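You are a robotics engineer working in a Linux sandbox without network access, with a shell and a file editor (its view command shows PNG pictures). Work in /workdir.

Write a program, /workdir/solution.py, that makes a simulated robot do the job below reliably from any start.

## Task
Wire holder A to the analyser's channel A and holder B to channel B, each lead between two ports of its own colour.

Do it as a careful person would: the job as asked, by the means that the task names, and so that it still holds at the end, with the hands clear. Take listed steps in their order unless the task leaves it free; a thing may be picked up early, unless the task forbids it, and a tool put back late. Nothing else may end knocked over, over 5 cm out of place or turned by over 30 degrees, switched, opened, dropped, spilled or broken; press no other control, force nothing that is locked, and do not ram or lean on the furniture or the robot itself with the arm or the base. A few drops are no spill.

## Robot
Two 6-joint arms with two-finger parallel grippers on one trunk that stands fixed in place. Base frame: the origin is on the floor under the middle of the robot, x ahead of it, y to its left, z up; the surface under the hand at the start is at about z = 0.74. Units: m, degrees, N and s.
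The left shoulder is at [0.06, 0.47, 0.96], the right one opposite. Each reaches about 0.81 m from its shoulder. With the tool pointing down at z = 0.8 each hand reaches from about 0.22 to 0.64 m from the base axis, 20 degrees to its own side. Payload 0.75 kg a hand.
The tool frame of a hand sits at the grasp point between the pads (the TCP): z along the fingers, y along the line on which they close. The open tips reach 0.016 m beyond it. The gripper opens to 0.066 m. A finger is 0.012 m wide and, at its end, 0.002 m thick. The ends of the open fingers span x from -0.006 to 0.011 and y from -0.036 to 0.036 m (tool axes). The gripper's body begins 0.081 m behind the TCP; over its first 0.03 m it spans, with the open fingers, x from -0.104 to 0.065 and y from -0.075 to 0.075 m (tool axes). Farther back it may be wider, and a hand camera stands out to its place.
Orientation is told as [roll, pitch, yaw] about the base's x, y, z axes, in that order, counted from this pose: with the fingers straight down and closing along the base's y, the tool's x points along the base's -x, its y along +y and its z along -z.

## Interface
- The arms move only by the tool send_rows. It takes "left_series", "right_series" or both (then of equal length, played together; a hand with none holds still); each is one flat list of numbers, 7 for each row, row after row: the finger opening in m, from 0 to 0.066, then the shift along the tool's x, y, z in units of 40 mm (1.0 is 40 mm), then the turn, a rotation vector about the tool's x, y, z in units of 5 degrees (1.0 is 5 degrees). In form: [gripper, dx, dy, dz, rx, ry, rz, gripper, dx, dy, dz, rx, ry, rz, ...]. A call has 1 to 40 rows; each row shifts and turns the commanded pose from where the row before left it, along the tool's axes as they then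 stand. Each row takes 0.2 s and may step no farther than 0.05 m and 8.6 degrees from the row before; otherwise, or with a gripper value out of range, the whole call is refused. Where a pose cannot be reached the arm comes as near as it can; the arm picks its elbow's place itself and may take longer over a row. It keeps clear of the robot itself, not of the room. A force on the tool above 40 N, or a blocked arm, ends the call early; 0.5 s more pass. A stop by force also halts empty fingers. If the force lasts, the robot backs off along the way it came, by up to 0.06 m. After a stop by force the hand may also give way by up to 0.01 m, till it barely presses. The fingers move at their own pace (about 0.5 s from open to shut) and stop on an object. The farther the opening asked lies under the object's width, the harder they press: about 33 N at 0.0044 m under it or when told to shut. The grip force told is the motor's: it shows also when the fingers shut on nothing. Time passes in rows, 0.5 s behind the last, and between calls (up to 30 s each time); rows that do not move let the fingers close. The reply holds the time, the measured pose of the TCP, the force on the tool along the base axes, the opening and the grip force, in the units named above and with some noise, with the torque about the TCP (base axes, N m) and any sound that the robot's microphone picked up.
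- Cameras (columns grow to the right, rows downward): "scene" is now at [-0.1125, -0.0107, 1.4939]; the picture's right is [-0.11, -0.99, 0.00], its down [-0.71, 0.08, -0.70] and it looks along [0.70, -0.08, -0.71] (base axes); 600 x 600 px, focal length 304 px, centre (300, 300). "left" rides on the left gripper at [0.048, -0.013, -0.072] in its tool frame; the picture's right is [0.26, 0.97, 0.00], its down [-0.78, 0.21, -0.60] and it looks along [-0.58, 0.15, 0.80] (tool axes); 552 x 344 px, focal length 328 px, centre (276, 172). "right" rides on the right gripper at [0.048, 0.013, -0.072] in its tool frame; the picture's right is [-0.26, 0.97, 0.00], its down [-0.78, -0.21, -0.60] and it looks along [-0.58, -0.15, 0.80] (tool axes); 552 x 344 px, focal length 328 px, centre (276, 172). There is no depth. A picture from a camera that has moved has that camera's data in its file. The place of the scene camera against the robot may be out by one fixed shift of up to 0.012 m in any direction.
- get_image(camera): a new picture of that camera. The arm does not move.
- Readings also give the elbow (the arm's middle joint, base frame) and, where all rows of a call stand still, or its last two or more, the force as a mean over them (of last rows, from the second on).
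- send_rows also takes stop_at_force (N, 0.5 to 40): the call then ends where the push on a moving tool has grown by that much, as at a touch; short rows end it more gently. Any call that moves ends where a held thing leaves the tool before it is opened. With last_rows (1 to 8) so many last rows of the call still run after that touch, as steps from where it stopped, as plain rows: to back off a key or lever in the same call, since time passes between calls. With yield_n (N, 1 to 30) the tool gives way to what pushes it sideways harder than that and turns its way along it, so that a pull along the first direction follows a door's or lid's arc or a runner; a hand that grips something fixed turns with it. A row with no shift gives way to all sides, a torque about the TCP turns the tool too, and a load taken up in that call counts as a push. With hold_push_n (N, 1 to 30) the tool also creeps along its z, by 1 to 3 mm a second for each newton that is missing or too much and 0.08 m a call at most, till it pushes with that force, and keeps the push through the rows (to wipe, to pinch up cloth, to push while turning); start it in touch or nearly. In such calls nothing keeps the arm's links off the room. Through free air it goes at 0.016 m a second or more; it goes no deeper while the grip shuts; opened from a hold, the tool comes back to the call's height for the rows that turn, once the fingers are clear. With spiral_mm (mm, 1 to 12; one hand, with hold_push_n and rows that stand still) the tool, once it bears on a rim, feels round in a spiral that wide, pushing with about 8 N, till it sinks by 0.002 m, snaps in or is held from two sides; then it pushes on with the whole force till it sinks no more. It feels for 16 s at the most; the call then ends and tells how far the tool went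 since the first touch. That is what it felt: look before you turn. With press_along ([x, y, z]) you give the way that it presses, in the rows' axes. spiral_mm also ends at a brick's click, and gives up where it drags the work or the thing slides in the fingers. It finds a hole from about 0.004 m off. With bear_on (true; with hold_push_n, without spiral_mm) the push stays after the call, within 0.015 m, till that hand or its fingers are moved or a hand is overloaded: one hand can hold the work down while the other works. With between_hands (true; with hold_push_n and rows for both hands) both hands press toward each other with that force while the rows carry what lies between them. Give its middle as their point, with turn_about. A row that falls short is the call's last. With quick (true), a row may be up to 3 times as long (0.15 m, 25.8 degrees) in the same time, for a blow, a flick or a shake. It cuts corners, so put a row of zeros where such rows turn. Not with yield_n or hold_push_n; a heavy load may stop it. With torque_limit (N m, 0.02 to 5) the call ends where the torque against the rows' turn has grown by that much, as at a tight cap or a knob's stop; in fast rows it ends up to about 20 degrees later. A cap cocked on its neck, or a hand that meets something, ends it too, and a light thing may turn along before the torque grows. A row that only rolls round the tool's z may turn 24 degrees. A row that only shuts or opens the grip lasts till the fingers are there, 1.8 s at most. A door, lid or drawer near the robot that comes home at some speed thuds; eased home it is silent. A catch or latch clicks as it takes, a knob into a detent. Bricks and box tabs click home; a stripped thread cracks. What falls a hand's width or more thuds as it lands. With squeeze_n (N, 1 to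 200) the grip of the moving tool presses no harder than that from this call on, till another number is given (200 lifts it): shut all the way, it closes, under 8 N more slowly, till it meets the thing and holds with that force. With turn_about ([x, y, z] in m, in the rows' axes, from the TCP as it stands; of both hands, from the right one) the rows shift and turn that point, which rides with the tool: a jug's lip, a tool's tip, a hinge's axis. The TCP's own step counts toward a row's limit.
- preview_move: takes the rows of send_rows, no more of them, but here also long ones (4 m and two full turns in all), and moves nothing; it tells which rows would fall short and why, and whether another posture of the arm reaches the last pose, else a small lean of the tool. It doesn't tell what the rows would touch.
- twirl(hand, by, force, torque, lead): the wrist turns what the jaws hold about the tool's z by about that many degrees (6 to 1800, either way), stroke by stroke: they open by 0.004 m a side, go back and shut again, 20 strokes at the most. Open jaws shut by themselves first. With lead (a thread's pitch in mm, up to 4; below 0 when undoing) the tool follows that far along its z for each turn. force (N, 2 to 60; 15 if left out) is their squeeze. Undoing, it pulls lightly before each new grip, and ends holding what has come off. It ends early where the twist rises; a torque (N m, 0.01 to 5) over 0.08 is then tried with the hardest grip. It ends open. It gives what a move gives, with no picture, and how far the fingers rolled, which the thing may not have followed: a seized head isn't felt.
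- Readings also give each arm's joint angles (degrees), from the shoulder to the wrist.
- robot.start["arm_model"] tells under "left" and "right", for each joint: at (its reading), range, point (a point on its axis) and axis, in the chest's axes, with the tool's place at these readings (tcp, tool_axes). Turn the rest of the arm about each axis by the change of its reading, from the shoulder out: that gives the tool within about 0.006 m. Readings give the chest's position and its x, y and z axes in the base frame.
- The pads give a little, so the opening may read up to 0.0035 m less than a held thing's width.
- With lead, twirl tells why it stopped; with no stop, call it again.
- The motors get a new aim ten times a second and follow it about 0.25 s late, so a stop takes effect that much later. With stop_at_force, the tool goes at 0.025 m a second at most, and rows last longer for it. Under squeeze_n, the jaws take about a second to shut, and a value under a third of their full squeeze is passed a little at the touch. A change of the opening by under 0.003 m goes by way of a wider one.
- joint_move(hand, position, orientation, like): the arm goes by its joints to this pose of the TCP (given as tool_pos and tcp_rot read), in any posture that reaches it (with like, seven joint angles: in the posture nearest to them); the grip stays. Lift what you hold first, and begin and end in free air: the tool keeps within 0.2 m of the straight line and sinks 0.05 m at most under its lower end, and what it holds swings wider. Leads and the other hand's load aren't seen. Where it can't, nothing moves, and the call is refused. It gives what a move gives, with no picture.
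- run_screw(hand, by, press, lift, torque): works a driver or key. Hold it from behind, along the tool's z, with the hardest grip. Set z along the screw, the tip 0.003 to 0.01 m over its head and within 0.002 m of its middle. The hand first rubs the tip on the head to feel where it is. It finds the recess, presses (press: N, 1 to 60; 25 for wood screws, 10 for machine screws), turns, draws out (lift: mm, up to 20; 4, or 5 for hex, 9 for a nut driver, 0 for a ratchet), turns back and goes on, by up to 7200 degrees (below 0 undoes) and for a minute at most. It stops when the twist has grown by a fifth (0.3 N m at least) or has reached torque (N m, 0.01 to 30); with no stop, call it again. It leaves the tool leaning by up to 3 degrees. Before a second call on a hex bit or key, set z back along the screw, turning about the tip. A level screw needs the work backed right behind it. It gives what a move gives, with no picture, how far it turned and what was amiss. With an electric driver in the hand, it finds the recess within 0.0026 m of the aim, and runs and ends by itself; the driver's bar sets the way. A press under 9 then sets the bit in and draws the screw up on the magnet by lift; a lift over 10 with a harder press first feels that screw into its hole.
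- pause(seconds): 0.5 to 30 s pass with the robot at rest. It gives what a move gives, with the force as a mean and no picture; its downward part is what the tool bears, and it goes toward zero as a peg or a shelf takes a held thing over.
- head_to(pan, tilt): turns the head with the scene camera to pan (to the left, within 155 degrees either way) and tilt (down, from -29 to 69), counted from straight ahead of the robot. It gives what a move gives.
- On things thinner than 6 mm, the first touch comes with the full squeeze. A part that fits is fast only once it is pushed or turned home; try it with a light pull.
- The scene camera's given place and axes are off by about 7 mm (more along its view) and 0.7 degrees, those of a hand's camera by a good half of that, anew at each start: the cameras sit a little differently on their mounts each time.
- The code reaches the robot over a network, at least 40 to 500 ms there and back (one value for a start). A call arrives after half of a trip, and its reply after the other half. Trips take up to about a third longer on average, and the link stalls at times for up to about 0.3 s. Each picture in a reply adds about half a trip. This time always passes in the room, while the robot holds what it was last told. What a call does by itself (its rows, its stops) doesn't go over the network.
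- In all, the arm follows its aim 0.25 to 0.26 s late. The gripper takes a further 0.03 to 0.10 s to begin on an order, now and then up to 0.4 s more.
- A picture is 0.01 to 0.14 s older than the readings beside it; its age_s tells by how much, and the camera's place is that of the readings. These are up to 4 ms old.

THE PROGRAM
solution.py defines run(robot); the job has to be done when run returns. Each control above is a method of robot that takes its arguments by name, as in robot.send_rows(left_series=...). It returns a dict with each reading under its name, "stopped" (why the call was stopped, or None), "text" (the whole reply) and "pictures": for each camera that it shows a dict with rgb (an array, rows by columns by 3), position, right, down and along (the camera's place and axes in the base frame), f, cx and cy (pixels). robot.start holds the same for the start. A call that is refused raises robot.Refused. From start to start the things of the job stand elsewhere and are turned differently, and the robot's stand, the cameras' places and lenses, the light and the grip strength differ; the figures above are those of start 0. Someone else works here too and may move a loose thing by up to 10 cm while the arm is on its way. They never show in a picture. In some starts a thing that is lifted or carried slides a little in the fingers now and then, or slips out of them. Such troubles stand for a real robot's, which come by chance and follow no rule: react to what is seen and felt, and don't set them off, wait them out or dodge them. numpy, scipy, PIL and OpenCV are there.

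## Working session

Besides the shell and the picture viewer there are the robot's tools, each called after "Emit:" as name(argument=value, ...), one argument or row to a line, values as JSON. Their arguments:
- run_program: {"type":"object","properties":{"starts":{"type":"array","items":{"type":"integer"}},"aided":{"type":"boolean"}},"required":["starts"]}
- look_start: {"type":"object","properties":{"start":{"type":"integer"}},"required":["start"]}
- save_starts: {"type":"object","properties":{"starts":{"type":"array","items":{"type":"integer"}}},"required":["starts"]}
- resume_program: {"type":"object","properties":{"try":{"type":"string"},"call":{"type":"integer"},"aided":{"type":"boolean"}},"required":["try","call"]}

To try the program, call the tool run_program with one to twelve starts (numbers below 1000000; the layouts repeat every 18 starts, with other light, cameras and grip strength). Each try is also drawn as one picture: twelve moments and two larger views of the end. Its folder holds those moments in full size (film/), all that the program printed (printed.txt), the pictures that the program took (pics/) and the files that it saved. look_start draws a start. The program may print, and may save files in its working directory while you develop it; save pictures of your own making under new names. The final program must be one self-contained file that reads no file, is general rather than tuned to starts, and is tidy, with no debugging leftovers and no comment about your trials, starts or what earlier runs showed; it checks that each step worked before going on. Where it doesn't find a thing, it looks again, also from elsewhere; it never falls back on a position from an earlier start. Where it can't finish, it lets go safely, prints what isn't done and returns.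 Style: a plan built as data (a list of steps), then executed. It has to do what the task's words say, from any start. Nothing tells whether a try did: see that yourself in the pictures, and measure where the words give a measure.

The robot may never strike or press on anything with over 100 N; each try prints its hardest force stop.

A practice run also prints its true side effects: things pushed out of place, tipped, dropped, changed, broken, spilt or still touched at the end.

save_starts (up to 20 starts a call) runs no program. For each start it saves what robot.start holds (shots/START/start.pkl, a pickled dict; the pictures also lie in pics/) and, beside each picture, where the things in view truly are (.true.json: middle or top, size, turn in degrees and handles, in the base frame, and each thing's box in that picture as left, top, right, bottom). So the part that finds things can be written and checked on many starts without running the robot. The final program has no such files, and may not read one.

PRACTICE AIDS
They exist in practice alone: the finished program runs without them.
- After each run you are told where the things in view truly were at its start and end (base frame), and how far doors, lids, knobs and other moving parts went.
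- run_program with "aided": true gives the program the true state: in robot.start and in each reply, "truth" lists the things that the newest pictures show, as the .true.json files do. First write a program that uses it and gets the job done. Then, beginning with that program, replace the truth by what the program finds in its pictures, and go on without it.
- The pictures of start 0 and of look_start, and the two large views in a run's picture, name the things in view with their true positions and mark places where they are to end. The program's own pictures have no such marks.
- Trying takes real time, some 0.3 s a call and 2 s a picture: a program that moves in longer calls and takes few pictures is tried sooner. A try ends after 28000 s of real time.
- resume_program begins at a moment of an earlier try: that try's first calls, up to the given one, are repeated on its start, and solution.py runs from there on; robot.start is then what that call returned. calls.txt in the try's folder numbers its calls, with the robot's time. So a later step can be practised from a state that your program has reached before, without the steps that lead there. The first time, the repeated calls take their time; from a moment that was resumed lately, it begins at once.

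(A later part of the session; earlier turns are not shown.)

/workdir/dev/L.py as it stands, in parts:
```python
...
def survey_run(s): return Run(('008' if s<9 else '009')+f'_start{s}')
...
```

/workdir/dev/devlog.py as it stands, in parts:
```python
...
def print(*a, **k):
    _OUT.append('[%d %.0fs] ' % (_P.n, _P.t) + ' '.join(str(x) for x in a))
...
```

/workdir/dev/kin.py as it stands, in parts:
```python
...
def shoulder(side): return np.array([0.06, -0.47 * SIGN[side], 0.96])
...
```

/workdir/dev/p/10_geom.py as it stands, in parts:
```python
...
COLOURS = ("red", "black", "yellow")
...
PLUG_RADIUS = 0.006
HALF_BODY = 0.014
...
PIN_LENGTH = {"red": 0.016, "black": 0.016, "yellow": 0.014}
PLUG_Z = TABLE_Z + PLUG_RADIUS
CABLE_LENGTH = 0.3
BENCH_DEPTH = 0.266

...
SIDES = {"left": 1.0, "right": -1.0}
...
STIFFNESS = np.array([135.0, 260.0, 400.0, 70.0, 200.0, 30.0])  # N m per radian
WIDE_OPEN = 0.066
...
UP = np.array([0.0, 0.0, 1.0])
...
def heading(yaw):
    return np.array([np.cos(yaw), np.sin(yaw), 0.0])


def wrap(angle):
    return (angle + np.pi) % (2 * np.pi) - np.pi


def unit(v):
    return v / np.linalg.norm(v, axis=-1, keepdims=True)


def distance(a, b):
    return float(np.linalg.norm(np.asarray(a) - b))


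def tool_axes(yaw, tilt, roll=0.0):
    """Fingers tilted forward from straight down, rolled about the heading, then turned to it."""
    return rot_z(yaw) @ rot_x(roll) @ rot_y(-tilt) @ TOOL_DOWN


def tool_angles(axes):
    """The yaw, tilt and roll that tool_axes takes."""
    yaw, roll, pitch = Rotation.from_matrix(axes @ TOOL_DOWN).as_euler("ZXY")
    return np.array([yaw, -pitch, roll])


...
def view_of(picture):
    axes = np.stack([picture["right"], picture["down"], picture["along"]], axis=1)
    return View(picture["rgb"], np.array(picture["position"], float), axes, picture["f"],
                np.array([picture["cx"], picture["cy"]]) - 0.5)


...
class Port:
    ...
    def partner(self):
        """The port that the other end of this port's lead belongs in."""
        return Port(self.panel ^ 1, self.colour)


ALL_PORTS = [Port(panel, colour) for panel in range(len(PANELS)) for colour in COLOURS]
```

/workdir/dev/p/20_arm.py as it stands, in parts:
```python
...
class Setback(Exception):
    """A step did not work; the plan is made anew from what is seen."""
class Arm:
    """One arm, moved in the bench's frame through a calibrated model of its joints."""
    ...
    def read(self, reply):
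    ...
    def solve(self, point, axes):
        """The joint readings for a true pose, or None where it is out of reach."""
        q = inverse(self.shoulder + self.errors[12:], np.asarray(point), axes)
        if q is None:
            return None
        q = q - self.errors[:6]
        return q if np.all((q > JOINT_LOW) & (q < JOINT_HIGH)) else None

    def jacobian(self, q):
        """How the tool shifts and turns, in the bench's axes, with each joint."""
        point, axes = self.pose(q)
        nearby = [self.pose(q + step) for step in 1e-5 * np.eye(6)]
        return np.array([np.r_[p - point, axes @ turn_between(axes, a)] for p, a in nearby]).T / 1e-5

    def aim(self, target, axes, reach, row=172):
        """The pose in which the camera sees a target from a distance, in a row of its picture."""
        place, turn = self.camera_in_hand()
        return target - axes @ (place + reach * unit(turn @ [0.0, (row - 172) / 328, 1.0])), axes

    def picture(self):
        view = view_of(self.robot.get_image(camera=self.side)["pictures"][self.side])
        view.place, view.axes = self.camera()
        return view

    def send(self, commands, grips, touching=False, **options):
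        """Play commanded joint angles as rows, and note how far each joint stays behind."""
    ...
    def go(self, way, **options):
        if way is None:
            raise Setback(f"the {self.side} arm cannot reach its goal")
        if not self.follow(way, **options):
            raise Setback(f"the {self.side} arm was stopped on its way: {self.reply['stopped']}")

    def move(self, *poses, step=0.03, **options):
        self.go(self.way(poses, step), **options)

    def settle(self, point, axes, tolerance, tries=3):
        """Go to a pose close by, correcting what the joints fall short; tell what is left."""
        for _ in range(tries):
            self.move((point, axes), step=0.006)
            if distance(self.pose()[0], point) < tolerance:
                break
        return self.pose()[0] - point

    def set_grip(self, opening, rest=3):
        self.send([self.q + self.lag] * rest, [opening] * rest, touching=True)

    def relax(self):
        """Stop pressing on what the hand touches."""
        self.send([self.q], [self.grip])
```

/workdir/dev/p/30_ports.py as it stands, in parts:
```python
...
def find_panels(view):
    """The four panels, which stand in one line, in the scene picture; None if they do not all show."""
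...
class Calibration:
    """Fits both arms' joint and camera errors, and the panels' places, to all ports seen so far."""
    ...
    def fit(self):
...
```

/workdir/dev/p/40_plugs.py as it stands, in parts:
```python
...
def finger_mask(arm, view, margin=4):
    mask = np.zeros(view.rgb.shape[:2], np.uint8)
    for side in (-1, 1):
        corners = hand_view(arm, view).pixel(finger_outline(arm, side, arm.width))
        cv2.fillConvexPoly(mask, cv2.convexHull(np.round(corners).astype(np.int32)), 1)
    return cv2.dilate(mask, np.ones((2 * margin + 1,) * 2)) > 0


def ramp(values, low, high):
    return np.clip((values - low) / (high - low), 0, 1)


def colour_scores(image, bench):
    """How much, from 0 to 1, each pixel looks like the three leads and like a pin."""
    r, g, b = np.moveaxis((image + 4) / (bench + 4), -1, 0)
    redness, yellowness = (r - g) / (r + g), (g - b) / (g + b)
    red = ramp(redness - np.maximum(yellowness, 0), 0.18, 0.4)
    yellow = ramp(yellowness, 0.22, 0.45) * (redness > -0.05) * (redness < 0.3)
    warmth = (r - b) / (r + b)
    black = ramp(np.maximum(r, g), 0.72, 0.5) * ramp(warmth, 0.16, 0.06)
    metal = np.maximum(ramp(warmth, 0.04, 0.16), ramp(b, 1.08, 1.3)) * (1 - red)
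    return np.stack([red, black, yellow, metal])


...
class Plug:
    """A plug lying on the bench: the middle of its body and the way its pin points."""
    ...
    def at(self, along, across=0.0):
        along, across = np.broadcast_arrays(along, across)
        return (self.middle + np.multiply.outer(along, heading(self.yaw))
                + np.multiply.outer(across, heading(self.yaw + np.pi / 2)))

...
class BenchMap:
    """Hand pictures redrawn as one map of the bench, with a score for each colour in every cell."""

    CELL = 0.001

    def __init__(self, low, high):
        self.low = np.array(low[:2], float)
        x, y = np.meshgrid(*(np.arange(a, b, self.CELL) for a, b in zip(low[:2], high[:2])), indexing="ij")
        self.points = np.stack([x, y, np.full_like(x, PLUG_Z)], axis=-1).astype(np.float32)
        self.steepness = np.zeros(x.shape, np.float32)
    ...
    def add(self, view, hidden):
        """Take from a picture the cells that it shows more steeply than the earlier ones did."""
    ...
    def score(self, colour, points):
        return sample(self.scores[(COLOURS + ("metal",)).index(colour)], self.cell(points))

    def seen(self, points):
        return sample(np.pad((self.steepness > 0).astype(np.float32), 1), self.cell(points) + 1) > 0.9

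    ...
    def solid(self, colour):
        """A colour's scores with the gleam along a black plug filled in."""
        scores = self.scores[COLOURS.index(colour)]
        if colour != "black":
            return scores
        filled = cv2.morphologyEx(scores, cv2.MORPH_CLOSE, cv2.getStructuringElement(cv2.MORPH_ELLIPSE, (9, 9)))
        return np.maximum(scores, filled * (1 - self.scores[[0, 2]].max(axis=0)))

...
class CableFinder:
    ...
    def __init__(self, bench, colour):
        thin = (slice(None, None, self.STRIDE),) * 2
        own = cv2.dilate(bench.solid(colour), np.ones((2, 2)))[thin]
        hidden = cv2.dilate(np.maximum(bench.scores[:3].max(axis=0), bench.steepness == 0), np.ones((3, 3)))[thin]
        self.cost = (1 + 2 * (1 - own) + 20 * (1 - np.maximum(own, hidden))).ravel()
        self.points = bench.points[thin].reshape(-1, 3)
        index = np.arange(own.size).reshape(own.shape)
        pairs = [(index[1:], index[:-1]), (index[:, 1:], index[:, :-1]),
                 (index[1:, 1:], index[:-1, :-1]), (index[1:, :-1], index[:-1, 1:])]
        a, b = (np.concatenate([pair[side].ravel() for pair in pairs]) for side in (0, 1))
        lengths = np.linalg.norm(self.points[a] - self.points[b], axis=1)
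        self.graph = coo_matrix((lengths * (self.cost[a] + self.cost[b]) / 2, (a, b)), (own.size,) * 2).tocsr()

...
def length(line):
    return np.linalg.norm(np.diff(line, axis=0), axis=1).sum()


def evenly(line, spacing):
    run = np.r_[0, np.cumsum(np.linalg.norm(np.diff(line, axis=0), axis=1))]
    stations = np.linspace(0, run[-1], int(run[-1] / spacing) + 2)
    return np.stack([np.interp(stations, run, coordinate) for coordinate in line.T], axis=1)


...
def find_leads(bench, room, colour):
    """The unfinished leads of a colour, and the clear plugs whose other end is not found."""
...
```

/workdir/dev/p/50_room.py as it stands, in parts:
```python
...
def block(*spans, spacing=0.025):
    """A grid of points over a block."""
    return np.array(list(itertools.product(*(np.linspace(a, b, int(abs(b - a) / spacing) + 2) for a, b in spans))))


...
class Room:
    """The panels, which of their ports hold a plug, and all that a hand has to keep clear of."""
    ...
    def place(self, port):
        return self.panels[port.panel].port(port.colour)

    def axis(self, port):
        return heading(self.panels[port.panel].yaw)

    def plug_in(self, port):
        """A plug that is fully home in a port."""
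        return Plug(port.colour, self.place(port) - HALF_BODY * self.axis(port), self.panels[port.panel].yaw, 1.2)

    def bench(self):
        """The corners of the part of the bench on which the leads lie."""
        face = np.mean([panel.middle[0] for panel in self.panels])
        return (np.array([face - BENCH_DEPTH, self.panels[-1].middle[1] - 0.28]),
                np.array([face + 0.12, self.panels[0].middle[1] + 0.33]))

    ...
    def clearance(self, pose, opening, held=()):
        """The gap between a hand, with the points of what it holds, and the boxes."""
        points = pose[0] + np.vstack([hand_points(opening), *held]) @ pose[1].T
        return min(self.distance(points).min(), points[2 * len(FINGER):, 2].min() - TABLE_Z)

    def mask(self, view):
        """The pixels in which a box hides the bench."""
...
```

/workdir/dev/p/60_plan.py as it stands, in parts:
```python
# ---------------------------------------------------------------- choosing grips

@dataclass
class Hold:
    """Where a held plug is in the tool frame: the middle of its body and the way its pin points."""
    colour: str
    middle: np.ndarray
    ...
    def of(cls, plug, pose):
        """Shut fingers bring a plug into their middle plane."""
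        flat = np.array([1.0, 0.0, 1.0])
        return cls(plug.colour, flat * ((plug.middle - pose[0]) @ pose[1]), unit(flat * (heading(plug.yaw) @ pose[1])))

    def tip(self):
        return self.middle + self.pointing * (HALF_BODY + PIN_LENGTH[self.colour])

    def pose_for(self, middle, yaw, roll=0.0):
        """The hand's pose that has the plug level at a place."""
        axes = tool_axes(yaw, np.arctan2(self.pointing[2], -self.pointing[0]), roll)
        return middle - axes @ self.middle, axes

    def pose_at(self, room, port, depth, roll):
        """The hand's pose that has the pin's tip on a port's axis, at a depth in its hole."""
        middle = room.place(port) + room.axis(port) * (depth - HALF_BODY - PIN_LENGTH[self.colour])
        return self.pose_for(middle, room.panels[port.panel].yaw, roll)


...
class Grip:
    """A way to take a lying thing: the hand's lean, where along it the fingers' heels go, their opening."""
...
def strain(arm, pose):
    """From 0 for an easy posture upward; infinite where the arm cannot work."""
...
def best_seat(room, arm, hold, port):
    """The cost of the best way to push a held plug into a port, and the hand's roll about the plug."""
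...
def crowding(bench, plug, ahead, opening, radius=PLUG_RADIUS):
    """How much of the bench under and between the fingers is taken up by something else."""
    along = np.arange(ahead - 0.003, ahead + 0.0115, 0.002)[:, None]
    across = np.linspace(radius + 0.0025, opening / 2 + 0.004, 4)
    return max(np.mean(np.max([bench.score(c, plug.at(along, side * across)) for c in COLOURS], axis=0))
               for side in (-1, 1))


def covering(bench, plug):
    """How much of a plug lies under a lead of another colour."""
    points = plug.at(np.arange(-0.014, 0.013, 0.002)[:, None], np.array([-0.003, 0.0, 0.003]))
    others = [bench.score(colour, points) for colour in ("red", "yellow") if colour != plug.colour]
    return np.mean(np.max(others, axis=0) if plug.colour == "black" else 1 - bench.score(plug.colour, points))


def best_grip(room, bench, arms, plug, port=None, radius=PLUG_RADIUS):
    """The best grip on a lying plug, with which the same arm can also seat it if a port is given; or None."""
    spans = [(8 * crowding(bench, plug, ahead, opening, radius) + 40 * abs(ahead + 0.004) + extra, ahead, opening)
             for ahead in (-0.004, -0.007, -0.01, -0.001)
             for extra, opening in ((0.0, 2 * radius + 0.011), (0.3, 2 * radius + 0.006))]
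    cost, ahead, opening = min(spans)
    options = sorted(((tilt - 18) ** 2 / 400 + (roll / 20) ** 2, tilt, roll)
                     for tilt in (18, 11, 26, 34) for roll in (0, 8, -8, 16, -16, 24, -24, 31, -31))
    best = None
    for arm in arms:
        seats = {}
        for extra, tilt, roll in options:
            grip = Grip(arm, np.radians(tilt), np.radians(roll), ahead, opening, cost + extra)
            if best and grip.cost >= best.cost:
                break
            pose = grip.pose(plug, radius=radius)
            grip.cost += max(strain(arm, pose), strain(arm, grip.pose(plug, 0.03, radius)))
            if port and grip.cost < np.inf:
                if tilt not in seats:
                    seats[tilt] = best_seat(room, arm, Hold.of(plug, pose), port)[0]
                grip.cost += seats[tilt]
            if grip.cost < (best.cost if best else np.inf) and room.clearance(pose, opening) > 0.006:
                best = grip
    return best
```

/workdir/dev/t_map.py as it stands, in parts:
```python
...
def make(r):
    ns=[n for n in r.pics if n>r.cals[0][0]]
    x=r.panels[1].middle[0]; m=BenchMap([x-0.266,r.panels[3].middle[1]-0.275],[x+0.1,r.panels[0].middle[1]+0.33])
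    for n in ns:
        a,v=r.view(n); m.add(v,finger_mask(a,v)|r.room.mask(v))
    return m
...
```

```bash
cd /workdir/dev; python3 - <<'EOF'
s=open('p/40_plugs.py').read()
s=s.replace("yellow = ramp(yellowness, 0.22, 0.45)","yellow = ramp(yellowness, 0.18, 0.4)")
s=s.replace("own = cv2.dilate(bench.solid(colour), np.ones((2, 2)))[thin]","own = ramp(cv2.dilate(bench.solid(colour), np.ones((2, 2)))[thin], 0.1, 0.6)")
s=s.replace("        self.cost = (1 + 2 * (1 - own) + 20 * (1 - np.maximum(own, hidden))).ravel()\n","        cost = (1 + 2 * (1 - own) + 20 * (1 - np.maximum(own, ramp(hidden, 0.1, 0.6)))).ravel()\n").replace("self.cost[a] + self.cost[b]","cost[a] + cost[b]")
open('p/40_plugs.py','w').write(s)
s=open('p/10_geom.py').read()
s=s.replace("CABLE_LENGTH = 0.3\n","CABLE_RADIUS = 0.0023\nCABLE_LENGTH = 0.3\n")
open('p/10_geom.py','w').write(s)
s=open('p/60_plan.py').read()
old=s[s.index("def best_grip"):]
new='''def best_grip(room, bench, arms, plug, port=None, radius=PLUG_RADIUS):
    """The best grip on a lying plug, with which the same arm can also seat it if a port is given; or None."""
    spans = sorted((8 * crowding(bench, plug, ahead, opening, radius) + 40 * abs(ahead + 0.004) + extra, ahead, opening)
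                   for ahead in (-0.004, -0.007, -0.01, -0.001)
                   for extra, opening in ((0.0, 2 * radius + 0.011), (0.3, 2 * radius + 0.006)))
    rearmost = next(span for span in spans if span[1] == -0.01)
    options = sorted((cost + ((tilt - 18) / 20) ** 2 + (roll / 20) ** 2, tilt, roll, ahead, opening)
                     for tilt in (18, 11, 26, 34, 5, -4, -14) for roll in (0, 8, -8, 15, -15, 21, -21, 27, -27, 33, -33)
                     for cost, ahead, opening in [spans[0] if tilt > 10 else rearmost])
    best = None
    for arm in arms:
        seats = {}
        for cost, tilt, roll, ahead, opening in options:
            if best and cost >= best.cost:
                break
            grip = Grip(arm, np.radians(tilt), np.radians(roll), ahead, opening, cost)
            pose = grip.pose(plug, radius=radius)
            grip.cost += max(strain(arm, pose), strain(arm, grip.pose(plug, HOVER, radius)))
            if port and grip.cost < np.inf:
                if tilt not in seats:
                    seats[tilt] = best_seat(room, arm, Hold.of(plug, pose), port)[0]
                grip.cost += seats[tilt]
            if grip.cost < (best.cost if best else np.inf) and room.clearance(pose, opening) > 0.005:
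                best = grip
    return best


def clutter(bench, plug):
    """How much of the bench around a place for a plug is taken up or unseen."""
    points = plug.at(np.arange(-0.04, 0.036, 0.003)[:, None], np.arange(-0.024, 0.025, 0.003))
    return np.mean(np.max([bench.score(colour, points) for colour in COLOURS] + [~bench.seen(points)], axis=0))


def open_spots(room):
    """A grid of places on the bench that are well clear of the panels and of its edge."""
    low, high = room.bench()
    return block((max(low[0] + 0.05, 0.27), low[0] + BENCH_DEPTH - 0.09), (low[1] + 0.1, high[1] - 0.1),
                 (PLUG_Z, PLUG_Z), spacing=0.025)[::2]


def resting_place(room, bench, arms, arm, hold, port):
    """Where to lay a held plug so that it can be taken anew and seated, as the hand's pose; or None."""
    here = arm.pose()[0]
    anchor = room.plug_in(port.partner()).at(-0.024) if port.partner() in room.plugged else None
    options = []
    for spot, yaw in itertools.product(open_spots(room), np.radians([0, 30, -30, 60, -60, 90, -90])):
        plug = Plug(hold.colour, spot, yaw)
        cost = 4 * distance(spot, here) + 4 * distance(spot, room.place(port))
        if anchor is not None:
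            cost += 100 * max(distance(spot, anchor) - 0.25, 0) - 0.5 * heading(yaw) @ unit(spot - anchor)
        options.append((cost, len(options), plug))
    options = sorted((cost + 15 * clutter(bench, plug), i, plug) for cost, i, plug in sorted(options)[:500])
    for _, _, plug in options:
        pose = hold.pose_for(plug.middle, plug.yaw)
        if strain(arm, pose) < 0.7 and room.clearance(pose, 0.024) > 0.01:
            grip = best_grip(room, bench, arms, plug, port)
            if grip and grip.cost < 2.5:
                return pose
    return None


# ---------------------------------------------------------------- the plan

@dataclass
class Take:
    """Look closely at a lying plug and pick it up, in a grip that suits a port if one is given."""
    plug: Plug
    grip: Grip
    port: Port = None


@dataclass
class Seat:
    """Push the held plug into a port until it snaps home."""
    port: Port


@dataclass
class LayDown:
    """Put the held plug where it can be taken anew, by either arm, for a port."""
    port: Port


@dataclass
class Drag:
    """Draw a plug that cannot be gripped into the open, by a piece of its cable."""
    piece: Plug
    grip: Grip
    goal: np.ndarray


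class Planner:
    """Makes the list of steps for the lead that is best wired next."""

    def __init__(self, room, bench, arms, failures):
        self.room, self.bench, self.arms, self.failures = room, bench, arms, failures

    def plan(self):
        options, plugs = [], []
        for colour in COLOURS:
            leads, singles = find_leads(self.bench, self.room, colour)
            plugs += singles + [end for lead in leads for end in lead.ends if isinstance(end, Plug)]
            options += [option for lead in leads for option in self.for_lead(lead, leads)]
            options += [option for plug in singles for option in self.for_single(plug, leads)]
        scored = [(cost + self.harm(steps, plugs), i) for i, (cost, steps) in enumerate(options) if steps]
        return options[min(scored)[1]][1] if scored else []

    def free_ports(self, colour, y, other_y=None):
        """The empty pair of ports, left one first, for a lead that lies at y while its twin lies at other_y."""
        pairs = [pair for pair in ((Port(i, colour), Port(i + 1, colour)) for i in (0, 2))
                 if self.room.plugged.isdisjoint(pair)]
        if other_y is None:
            other_y = (self.room.panels[1].middle[1] + self.room.panels[2].middle[1]) / 2
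        return pairs[0 if y > other_y else -1] if pairs else None

    def for_lead(self, lead, leads):
        doubt = 3 * max(0.9 - lead.score, 0)
        if isinstance(lead.ends[0], Port):
            cost, steps = self.for_plug(lead.ends[1], lead.ends[0].partner(), lead)
            yield cost + doubt - 3, steps
            return
        twins = [other.cable[:, 1].mean() for other in leads if other is not lead and isinstance(other.ends[0], Plug)]
        ports = self.free_ports(lead.ends[0].colour, lead.cable[:, 1].mean(), *twins)
        jobs = list(zip(sorted(lead.ends, key=lambda end: -end.middle[1]), ports))
        for (first, first_port), (second, second_port) in (jobs, jobs[::-1]):
            cost, steps = self.for_plug(first, first_port, lead)
            if steps and isinstance(steps[-1], Seat):
                self.room.plugged.add(first_port)
                later_cost, later = self.for_plug(second, second_port, lead)
                self.room.plugged.remove(first_port)
                pulled = distance(self.room.plug_in(first_port).at(-0.06), second.middle) - CABLE_LENGTH
                if pulled > 0:
                    cost += 0.4 * min(later_cost, 4) + 0.5 + 5 * pulled
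                else:
                    cost += 0.8 * later_cost
                    steps = steps + later if later and isinstance(later[0], Take) else steps
            else:
                cost += 2
            yield cost + doubt, steps

    def for_single(self, plug, leads):
        """A plug whose cable cannot be followed is used only where it can belong to just one lead."""
        ports = [port for port in ALL_PORTS if port.colour == plug.colour and port not in self.room.plugged]
        waiting = [port for port in ports if port.partner() in self.room.plugged
                   and not any(lead.ends[0] == port.partner() for lead in leads)]
        whole = sum(isinstance(lead.ends[0], Plug) for lead in leads)
        empty = sum(port.partner() in ports for port in ports) // 2
        if len(waiting) == 1 and whole == empty:
            port, doubt = waiting[0], 0
        elif not waiting and whole < empty:
            twins = [lead.cable[:, 1].mean() for lead in leads if isinstance(lead.ends[0], Plug)]
            pair = self.free_ports(plug.colour, plug.at(-CABLE_LENGTH / 2)[1], *twins)
            port, doubt = pair[int(plug.yaw < 0)], 5
        else:
            return
        cost, steps = self.for_plug(plug, port, None)
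        yield cost + doubt, steps

    def for_plug(self, plug, port, lead):
        """The cost and the steps of the best way to get on with one plug."""
        trouble = 12 * covering(self.bench, plug) + 2.5 * self.failed_near(plug.middle)
        options = [(12.0, [])]
        grip = best_grip(self.room, self.bench, self.arms, plug, port)
        if grip:
            options.append((grip.cost + trouble, [Take(plug, grip, port), Seat(port)]))
        if not grip or grip.cost > 2:
            grip = best_grip(self.room, self.bench, self.arms, plug)
            if grip:
                options.append((grip.cost + trouble + 2, [Take(plug, grip), LayDown(port)]))
        if lead and min(cost for cost, _ in options) > 4:
            options += self.drags(plug, lead)
        return min(options, key=lambda option: option[0] if option[1] or len(options) == 1 else np.inf)

    def failed_near(self, point):
        return sum(distance(point, spot) < 0.012 for spot in self.failures)

    def drags(self, plug, lead):
        cable = evenly(lead.cable if plug is lead.ends[0] else lead.cable[::-1], 0.01)
        for i in range(2, min(len(cable) - 6, 19), 2):
            tangent = cable[i - 1] - cable[i + 1]
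            piece = Plug(plug.colour, cable[i], np.arctan2(tangent[1], tangent[0]))
            grip = best_grip(self.room, self.bench, self.arms, piece, radius=CABLE_RADIUS)
            goal = grip and self.drag_goal(plug, piece, grip, cable, i)
            if goal is not None:
                cost = 4.5 + grip.cost + 0.05 * i + 4 * covering(self.bench, piece) + 2.5 * self.failed_near(cable[i])
                yield cost, [Drag(piece, grip, goal)]

    def drag_goal(self, plug, piece, grip, cable, index):
        """Where to take a piece of cable so that the plug behind it comes to lie in the open."""
        trailing, rest = length(cable[:index + 1]) + 0.024, length(cable[index:])
        options = []
        for spot in open_spots(self.room):
            pull = distance(spot, plug.middle) - trailing
            if 0.04 < pull < 0.16:
                way = unit(plug.middle - spot)
                end = Plug(plug.colour, spot + way * trailing, np.arctan2(way[1], way[0]))
                cost = (15 * clutter(self.bench, end) + 5 * pull + 40 * max(distance(spot, cable[-1]) - rest + 0.03, 0)
                        + 40 * max(0.08 - self.room.distance(end.middle[None])[0], 0))
                options.append((cost, len(options), spot))
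        for _, _, spot in sorted(options):
            pose = grip.pose(Plug(plug.colour, spot, piece.yaw), radius=CABLE_RADIUS)
            if strain(grip.arm, pose) < np.inf and self.room.clearance(pose, grip.opening) > 0.01:
                return spot
        return None

    def harm(self, steps, plugs):
        """How much the cable that these steps hang before the panels would be in the way of other plugs."""
        if not isinstance(steps[-1], Seat) and not any(isinstance(step, Seat) for step in steps):
            return 2.0
        port = next(step.port for step in steps if isinstance(step, Seat))
        ends = np.array([self.room.place(port), self.room.place(port.partner())])
        own = [step.plug for step in steps if isinstance(step, Take)]
        return sum(2.0 * ramp(ends[:, 0].mean() - plug.middle[0], 0.16, 0.05)
                   * ramp(abs(plug.middle[1] - ends[:, 1].mean()), 0.19, 0.13) for plug in plugs if plug not in own)


'''
s=s.replace(old,new)
s=s.replace("        if not isinstance(steps[-1], Seat) and not any(","        if not any(")
s=s.replace("# ---------------------------------------------------------------- choosing grips\n\n","# ---------------------------------------------------------------- choosing grips\n\nHOVER = 0.026\n\n\n")
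open('p/60_plan.py','w').write(s)
EOF
cat > p/70_job.py <<'EOF'
# ---------------------------------------------------------------- doing the steps

# Views that calibrate an arm: the panel counted from its own side, and the hand's yaw, tilt and roll.
CALIBRATION_VIEWS = [(0, 0, 10, 0), (0, 45, 5, 0), (0, 35, 35, 0), (0, 0, 40, 0), (0, -10, 20, 25), (0, -40, 35, 0),
                     (0, -60, 5, 0), (1, -25, 10, 0), (1, -35, 40, 0), (1, 10, 30, -25), (2, -45, 35, 0)]
HELD_WIDTHS = (0.009, 0.0128)
MOST_ROUNDS = 40


class Job:
    def __init__(self, robot):
        self.robot = robot
        self.arms = [Arm(robot, side) for side in SIDES]
        self.arm = self.arms[0]  # the arm at work; the other one is parked
        self.room = self.bench = self.hold = None
        self.failures = []  # where a grip has failed

    # Getting about.

    def park_pose(self, arm):
        return np.array([0.26, 0.5 * arm.sign, 1.06]), tool_axes(0, 0)

    def use(self, arm):
        if arm is not self.arm:
            self.travel(self.park_pose(self.arm))
            self.arm = arm

    def travel(self, goal, **options):
        """Bring the working arm to a pose by the lowest way that keeps clear of everything."""
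        arm = self.arm
        start = arm.pose()
        held = [] if self.hold is None else [self.hold.tip(), self.hold.middle + self.hold.pointing * HALF_BODY]
        lowest, step = (0.84, 0.045) if arm.grip > 0 else (0.81, 0.025)
        opening = max(arm.width, options.get("grip", 0))
        for height, back, upright in sorted(itertools.product((0, 0.04, 0.08, 0.13), (0, 0.04, 0.09), (0, 0.1)), key=sum):
            vias = [(np.r_[point[:2] + back * unit(arm.shoulder[:2] - point[:2]), max(point[2], lowest + height)],
                     tool_axes(tool_angles(axes)[0], 0.1) if upright else axes) for point, axes in (start, goal)]
            way = arm.way([via for via, end in zip(vias, (start, goal)) if via[0][2] > end[0][2] or back or upright]
                          + [goal], step)
            if way and self.is_clear([arm.pose(q) for q in [arm.q] + way], opening, held):
                return arm.go(way, **options)
        raise Setback(f"the {arm.side} arm finds no clear way")

    def is_clear(self, poses, opening, held):
        """Whether a way keeps its distance, which may shrink only toward ends that are themselves close."""
        points = np.array([point for point, _ in poses])
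        gaps = np.array([self.room.clearance(pose, opening, held) for pose in poses])
        needed = np.min([gaps[i] + 0.15 * np.linalg.norm(points - points[i], axis=1) for i in (0, -1)], axis=0)
        return (np.all(gaps > np.minimum(needed - 0.002, 0.02))
                and points[:, 2].min() > min(points[0, 2], points[-1, 2], 0.8) - 0.005)

    def vantage(self, target, leans, reaches, row=172):
        """The first of these views of a target that the working arm can take safely, or None."""
        for lean, reach in itertools.product(leans, reaches):
            pose = self.arm.aim(target, tool_axes(*lean), reach, row)
            if pose[0][2] > 0.8 and strain(self.arm, pose) < np.inf and self.room.clearance(pose, WIDE_OPEN) > 0.035:
                return pose
        return None

    def look_from(self, pose):
        self.travel(pose, rest=2, grip=WIDE_OPEN)
        return self.arm.picture()

    def hidden(self, view):
        return finger_mask(self.arm, view) | self.room.mask(view)

    # Finding things.

    def locate_panels(self):
        for arm in self.arms:
            arm.move(self.park_pose(arm), step=0.045)
        for head in (None, (-8, 42), (0, 48), (-16, 38), (-8, 52)):
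            if head:
                self.robot.head_to(pan=head[0], tilt=head[1])
            panels = find_panels(view_of(self.robot.get_image(camera="scene")["pictures"]["scene"]))
            if panels:
                self.room = Room(panels)
                return
        raise Setback("the holders and the analyser are not to be seen")

    def calibrate(self):
        calibration = Calibration(self.arms, self.room.panels)
        for arm in self.arms:
            self.use(arm)
            for panel, yaw, tilt, roll in CALIBRATION_VIEWS:
                target = self.room.panels[panel if arm.sign > 0 else 3 - panel].middle
                lean = np.radians([yaw * arm.sign, tilt, roll * arm.sign])
                pose = self.vantage(target, [lean], np.arange(0.17, 0.42, 0.02), 190)
                if pose:
                    calibration.add(arm, self.look_from(pose), 60)
        calibration.fit()

    def survey(self):
        """Map the whole bench from above, each half with the arm on its side."""
        low, high = self.room.bench()
        self.bench = BenchMap(low, high)
        targets = [np.array([low[0] + 0.15, y, PLUG_Z]) for y in np.linspace(low[1] + 0.11, high[1] - 0.12, 6)]
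        leans = sorted(itertools.product((0, -15, -30, -45), (-28, -18, -8, 2), (0, -10, -20, -30, 10, 20, 30)),
                       key=lambda lean: np.hypot(lean[1] + 32, lean[2]) + 0.4 * abs(lean[0]))
        for arm in sorted(self.arms, key=lambda arm: arm is not self.arm):
            self.use(arm)
            for target in sorted((t for t in targets if (t[1] + 0.03) * arm.sign > 0), key=lambda t: t[1] * arm.sign):
                pose = self.vantage(target, np.radians(leans) * [arm.sign, 1, arm.sign], (0.4, 0.34))
                if pose:
                    view = self.look_from(pose)
                    self.bench.add(view, self.hidden(view))

    def look_closely(self, plug, roll):
        """A fresh map of the bench around a plug."""
        leans = sorted(itertools.product((0, 0.4, -0.4), (-0.25, -0.08, 0.1), (0, 0.25, -0.25, 0.5, -0.5)),
                       key=lambda lean: abs(lean[0]) + np.hypot(lean[1] + 0.4, lean[2] - roll / 2))
        pose = self.vantage(plug.middle, np.array(leans) + [plug.yaw, 0, 0], (0.19, 0.23, 0.28), 140)
        if pose is None:
            return self.bench
        view = self.look_from(pose)
        near = BenchMap(plug.middle - 0.07, plug.middle + 0.07)
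        near.add(view, self.hidden(view))
        return near

    # The steps.

    def take(self, step):
        self.use(step.grip.arm)
        near = self.look_closely(step.plug, step.grip.roll)
        plug = next((plug for plug in near.plugs(step.plug.colour) if distance(plug.middle, step.plug.middle) < 0.025
                     and abs(wrap(plug.yaw - step.plug.yaw)) < 0.6), None)
        if plug is None:
            self.failures.append(step.plug.middle)
            raise Setback(f"the {step.plug.colour} plug is not where it was")
        grip = best_grip(self.room, near, [self.arm], plug, step.port)
        if grip is None or grip.cost > step.grip.cost + 2.5:
            self.failures.append(plug.middle)
            raise Setback(f"the {plug.colour} plug is not free to be gripped")
        self.pinch(plug, grip, PLUG_RADIUS, HELD_WIDTHS)
        self.hold = Hold.of(plug, self.arm.pose())
        self.arm.move(grip.pose(plug, HOVER), step=0.012)

    def pinch(self, thing, grip, radius, widths):
        """Come down over a lying plug or cable and shut the fingers on it."""
        arm = self.arm
        self.travel(grip.pose(thing, HOVER, radius), grip=grip.opening)
        arm.settle(*grip.pose(thing, 0.014, radius), 0.0012)
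        arm.move(grip.pose(thing, 0.005, radius), step=0.006)
        if arm.settle(*grip.pose(thing, 0.0, radius), 0.001)[2] < 0.003:
            arm.set_grip(0.0, 5)
            if widths[0] < arm.width < widths[1]:
                return
        self.failures.append(thing.middle)
        raise Setback(f"the fingers did not get hold of the {thing.colour} lead")

    def let_go(self, opening=0.02):
        """Open the fingers a little and draw them back along themselves."""
        arm = self.arm
        self.hold = None
        arm.relax()
        arm.set_grip(opening)
        point, axes = arm.pose()
        for way in (-axes[:, 2], UP, unit(arm.shoulder - point)):
            if arm.solve(point + 0.04 * way, axes) is not None:
                return arm.move((point + 0.04 * way, axes), step=0.014)

    def seat(self, step):
        arm, port = self.arm, step.port
        cost, roll = best_seat(self.room, arm, self.hold, port)
        if cost == np.inf:
            raise Setback(f"{port} cannot be reached with this grip")
        self.travel(self.hold.pose_at(self.room, port, -0.03, roll), rest=2)
        arm.picture()
        for depth in (-0.02, -0.013, -0.007, -0.003):
            arm.move(self.hold.pose_at(self.room, port, depth, roll), step=0.006)
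        if not self.push_home(port, roll):
            arm.picture()
            arm.relax()
            arm.move(self.hold.pose_at(self.room, port, -0.03, roll), step=0.006)
            raise Setback(f"the plug did not go into {port}")
        self.room.plugged.add(port)
        self.let_go()

    def tip_offset(self, port):
        """How deep the held pin is in a port, and how far it is off its axis."""
        point, axes = self.arm.pose()
        offset = point + axes @ self.hold.tip() - self.room.place(port)
        depth = offset @ self.room.axis(port)
        return depth, offset - depth * self.room.axis(port)

    def push_home(self, port, roll):
        """Push ever harder until the plug snaps, leading each soft joint by what the push will bend it."""
        arm, hold = self.arm, self.hold
        lag, force, trim = arm.lag, 0.0, np.zeros(3)
        depth, aside = self.tip_offset(port)
        for _ in range(30):
            trim -= 0.6 * (aside - np.clip(aside, -0.0006, 0.0006))
            point, axes = hold.pose_at(self.room, port, depth + 0.0025, roll)
            q = arm.solve(point + np.clip(trim, -0.004, 0.004), axes)
            if q is None:
                return False
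            push = force * self.room.axis(port)
            bend = arm.jacobian(q).T @ np.r_[push, np.cross(axes @ hold.middle, push)] / STIFFNESS
            went = arm.send([q + lag + bend], [0.0], touching=True)
            before, (depth, aside) = depth, self.tip_offset(port)
            if "snap" in arm.reply["text"]:
                return True
            if depth - before < 0.001:
                force += 3
            if not went or force > (9 if depth < 0.003 else 30) or depth > PIN_LENGTH[hold.colour] + 0.006:
                return False
        return False

    def lay_down(self, step):
        pose = resting_place(self.room, self.bench, self.arms, self.arm, self.hold, step.port)
        if pose is None:
            raise Setback("there is no good place to lay the plug")
        self.travel((pose[0] + HOVER * UP, pose[1]))
        self.put_down(pose)

    def put_down(self, pose):
        self.arm.move((pose[0] + 0.008 * UP, pose[1]), step=0.01)
        self.arm.settle(pose[0] + 0.001 * UP, pose[1], 0.0015, 2)
        self.let_go()

    def drag(self, step):
        self.use(step.grip.arm)
        self.pinch(step.piece, step.grip, CABLE_RADIUS, (0.0015, 0.0065))
        end = Plug(step.piece.colour, step.goal, step.piece.yaw)
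        self.arm.move(step.grip.pose(step.piece, 0.012, CABLE_RADIUS), step.grip.pose(end, 0.012, CABLE_RADIUS),
                      step=0.012)
        self.put_down(step.grip.pose(end, radius=CABLE_RADIUS))

    def recover(self, port=None):
        """Leave the working hand empty and in free air."""
        if self.hold and port and self.arm.width > HELD_WIDTHS[0]:
            try:
                return self.lay_down(LayDown(port))
            except Setback as setback:
                print(setback)
        if self.arm.grip < WIDE_OPEN:
            self.let_go()

    def wire(self):
        actions = {Take: self.take, Seat: self.seat, LayDown: self.lay_down, Drag: self.drag}
        for _ in range(MOST_ROUNDS):
            self.survey()
            plan = Planner(self.room, self.bench, self.arms, self.failures).plan()
            if not plan:
                return
            for step in plan:
                try:
                    actions[type(step)](step)
                except Setback as setback:
                    print(f"Planning anew: {setback}.")
                    self.recover(getattr(step, "port", None))
                    break


def run(robot):
    job = Job(robot)
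    job.locate_panels()
    job.calibrate()
    job.wire()
    job.travel(job.park_pose(job.arm))
    print("Not done:", [str(port) for port in ALL_PORTS if port not in job.room.plugged])
EOF
cat > t_plan.py <<'EOF'
from t_map import *
def brief(st):
    n=type(st).__name__
    if n=='Take': return 'T(%s %s %.2f,%.2f t%.0f r%.0f c%.1f)'%(st.grip.arm.side[0],st.plug.colour[0],*st.plug.middle[:2],np.degrees(st.grip.tilt),np.degrees(st.grip.roll),st.grip.cost)
    if n=='Drag': return 'D(%s %.2f,%.2f->%.2f,%.2f)'%(st.piece.colour[0],*st.piece.middle[:2],*st.goal[:2])
    return n[0]+str(st.port.panel)
if __name__=='__main__':
  for s in range(18):
    if s==9: continue
    r=survey_run(s); m=make(r); arms=list(r.arms.values()); t0=time.time()
    F=[find_leads(m,r.room,c) for c in COLOURS]
    pl=Planner(r.room,m,arms,[]).plan()
    print(s,[len(f[0]) for f in F],sum(len(f[1]) for f in F),'%.1f'%min(l.score for f in F for l in f[0]),' '.join(map(brief,pl)),'%.1fs'%(time.time()-t0))
EOF
OMP_NUM_THREADS=1 python3 t_plan.py 2>&1 | tail -20
```

```text
0 [2, 2, 2] 0 0.7 T(l y 0.41,0.32 t18 r0 c0.0) S0 T(l y 0.43,-0.00 t26 r0 c0.9) S1 2.1s
1 [2, 2, 2] 0 0.9 T(r b 0.38,-0.11 t18 r0 c0.0) S2 T(r b 0.42,-0.43 t18 r0 c0.2) S3 1.8s
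2 [2, 2, 2] 0 1.0 T(l y 0.53,0.17 t18 r-8 c0.6) S0 T(r y 0.48,-0.15 t18 r8 c0.3) S1 1.5s
3 [2, 2, 2] 0 0.9 T(r r 0.42,-0.60 t11 r0 c0.2) S3 T(r r 0.41,-0.28 t34 r0 c0.8) S2 2.0s
4 [2, 2, 2] 0 0.9 T(r b 0.43,-0.14 t18 r-8 c0.3) S2 T(r b 0.48,-0.47 t26 r15 c1.5) S3 2.0s
5 [2, 2, 2] 0 1.0 T(r b 0.44,-0.61 t11 r0 c0.2) S3 T(r b 0.42,-0.28 t26 r-8 c0.6) S2 1.8s
6 [2, 2, 2] 0 0.9 T(l b 0.36,0.34 t18 r0 c0.0) S0 T(l b 0.41,0.01 t26 r0 c0.5) S1 3.1s
7 [2, 2, 2] 0 1.0 T(r b 0.40,-0.49 t11 r0 c0.1) S3 T(r b 0.43,-0.17 t11 r-8 c0.3) S2 2.5s
8 [2, 2, 2] 0 1.0 T(r b 0.37,-0.06 t18 r0 c0.0) S2 T(r b 0.36,-0.39 t18 r0 c0.2) S3 2.2s
10 [2, 2, 2] 0 1.0 T(l r 0.30,0.27 t18 r0 c0.0) S0 T(r r 0.42,-0.03 t11 r8 c1.9) S1 2.2s
11 [2, 2, 2] 0 0.5 T(r b 0.36,-0.06 t18 r0 c0.0) S2 T(r b 0.42,-0.38 t11 r0 c0.3) S3 4.6s
12 [2, 2, 2] 0 1.0 T(l b 0.33,0.36 t18 r0 c0.1) S0 T(l b 0.33,0.03 t18 r0 c0.0) S1 1.8s
13 [2, 2, 2] 0 1.0 T(r b 0.41,-0.09 t18 r0 c0.1) S1 T(l b 0.36,0.23 t18 r0 c0.2) S0 1.9s
14 [2, 2, 2] 0 1.0 T(l y 0.38,0.39 t18 r0 c0.0) S0 T(l y 0.35,0.06 t18 r0 c0.1) S1 2.1s
15 [2, 2, 2] 0 0.7 T(l b 0.31,0.22 t18 r0 c0.0) S0 T(r b 0.38,-0.10 t18 r0 c0.2) S1 2.0s
16 [2, 2, 2] 0 0.9 T(r b 0.51,-0.55 t11 r0 c0.2) S3 T(r b 0.51,-0.23 t5 r-15 c1.2) S2 1.9s
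17 [2, 2, 2] 0 0.9 T(r b 0.33,-0.46 t18 r0 c0.3) S3 T(r b 0.36,-0.13 t18 r0 c0.0) S2 1.6s
```

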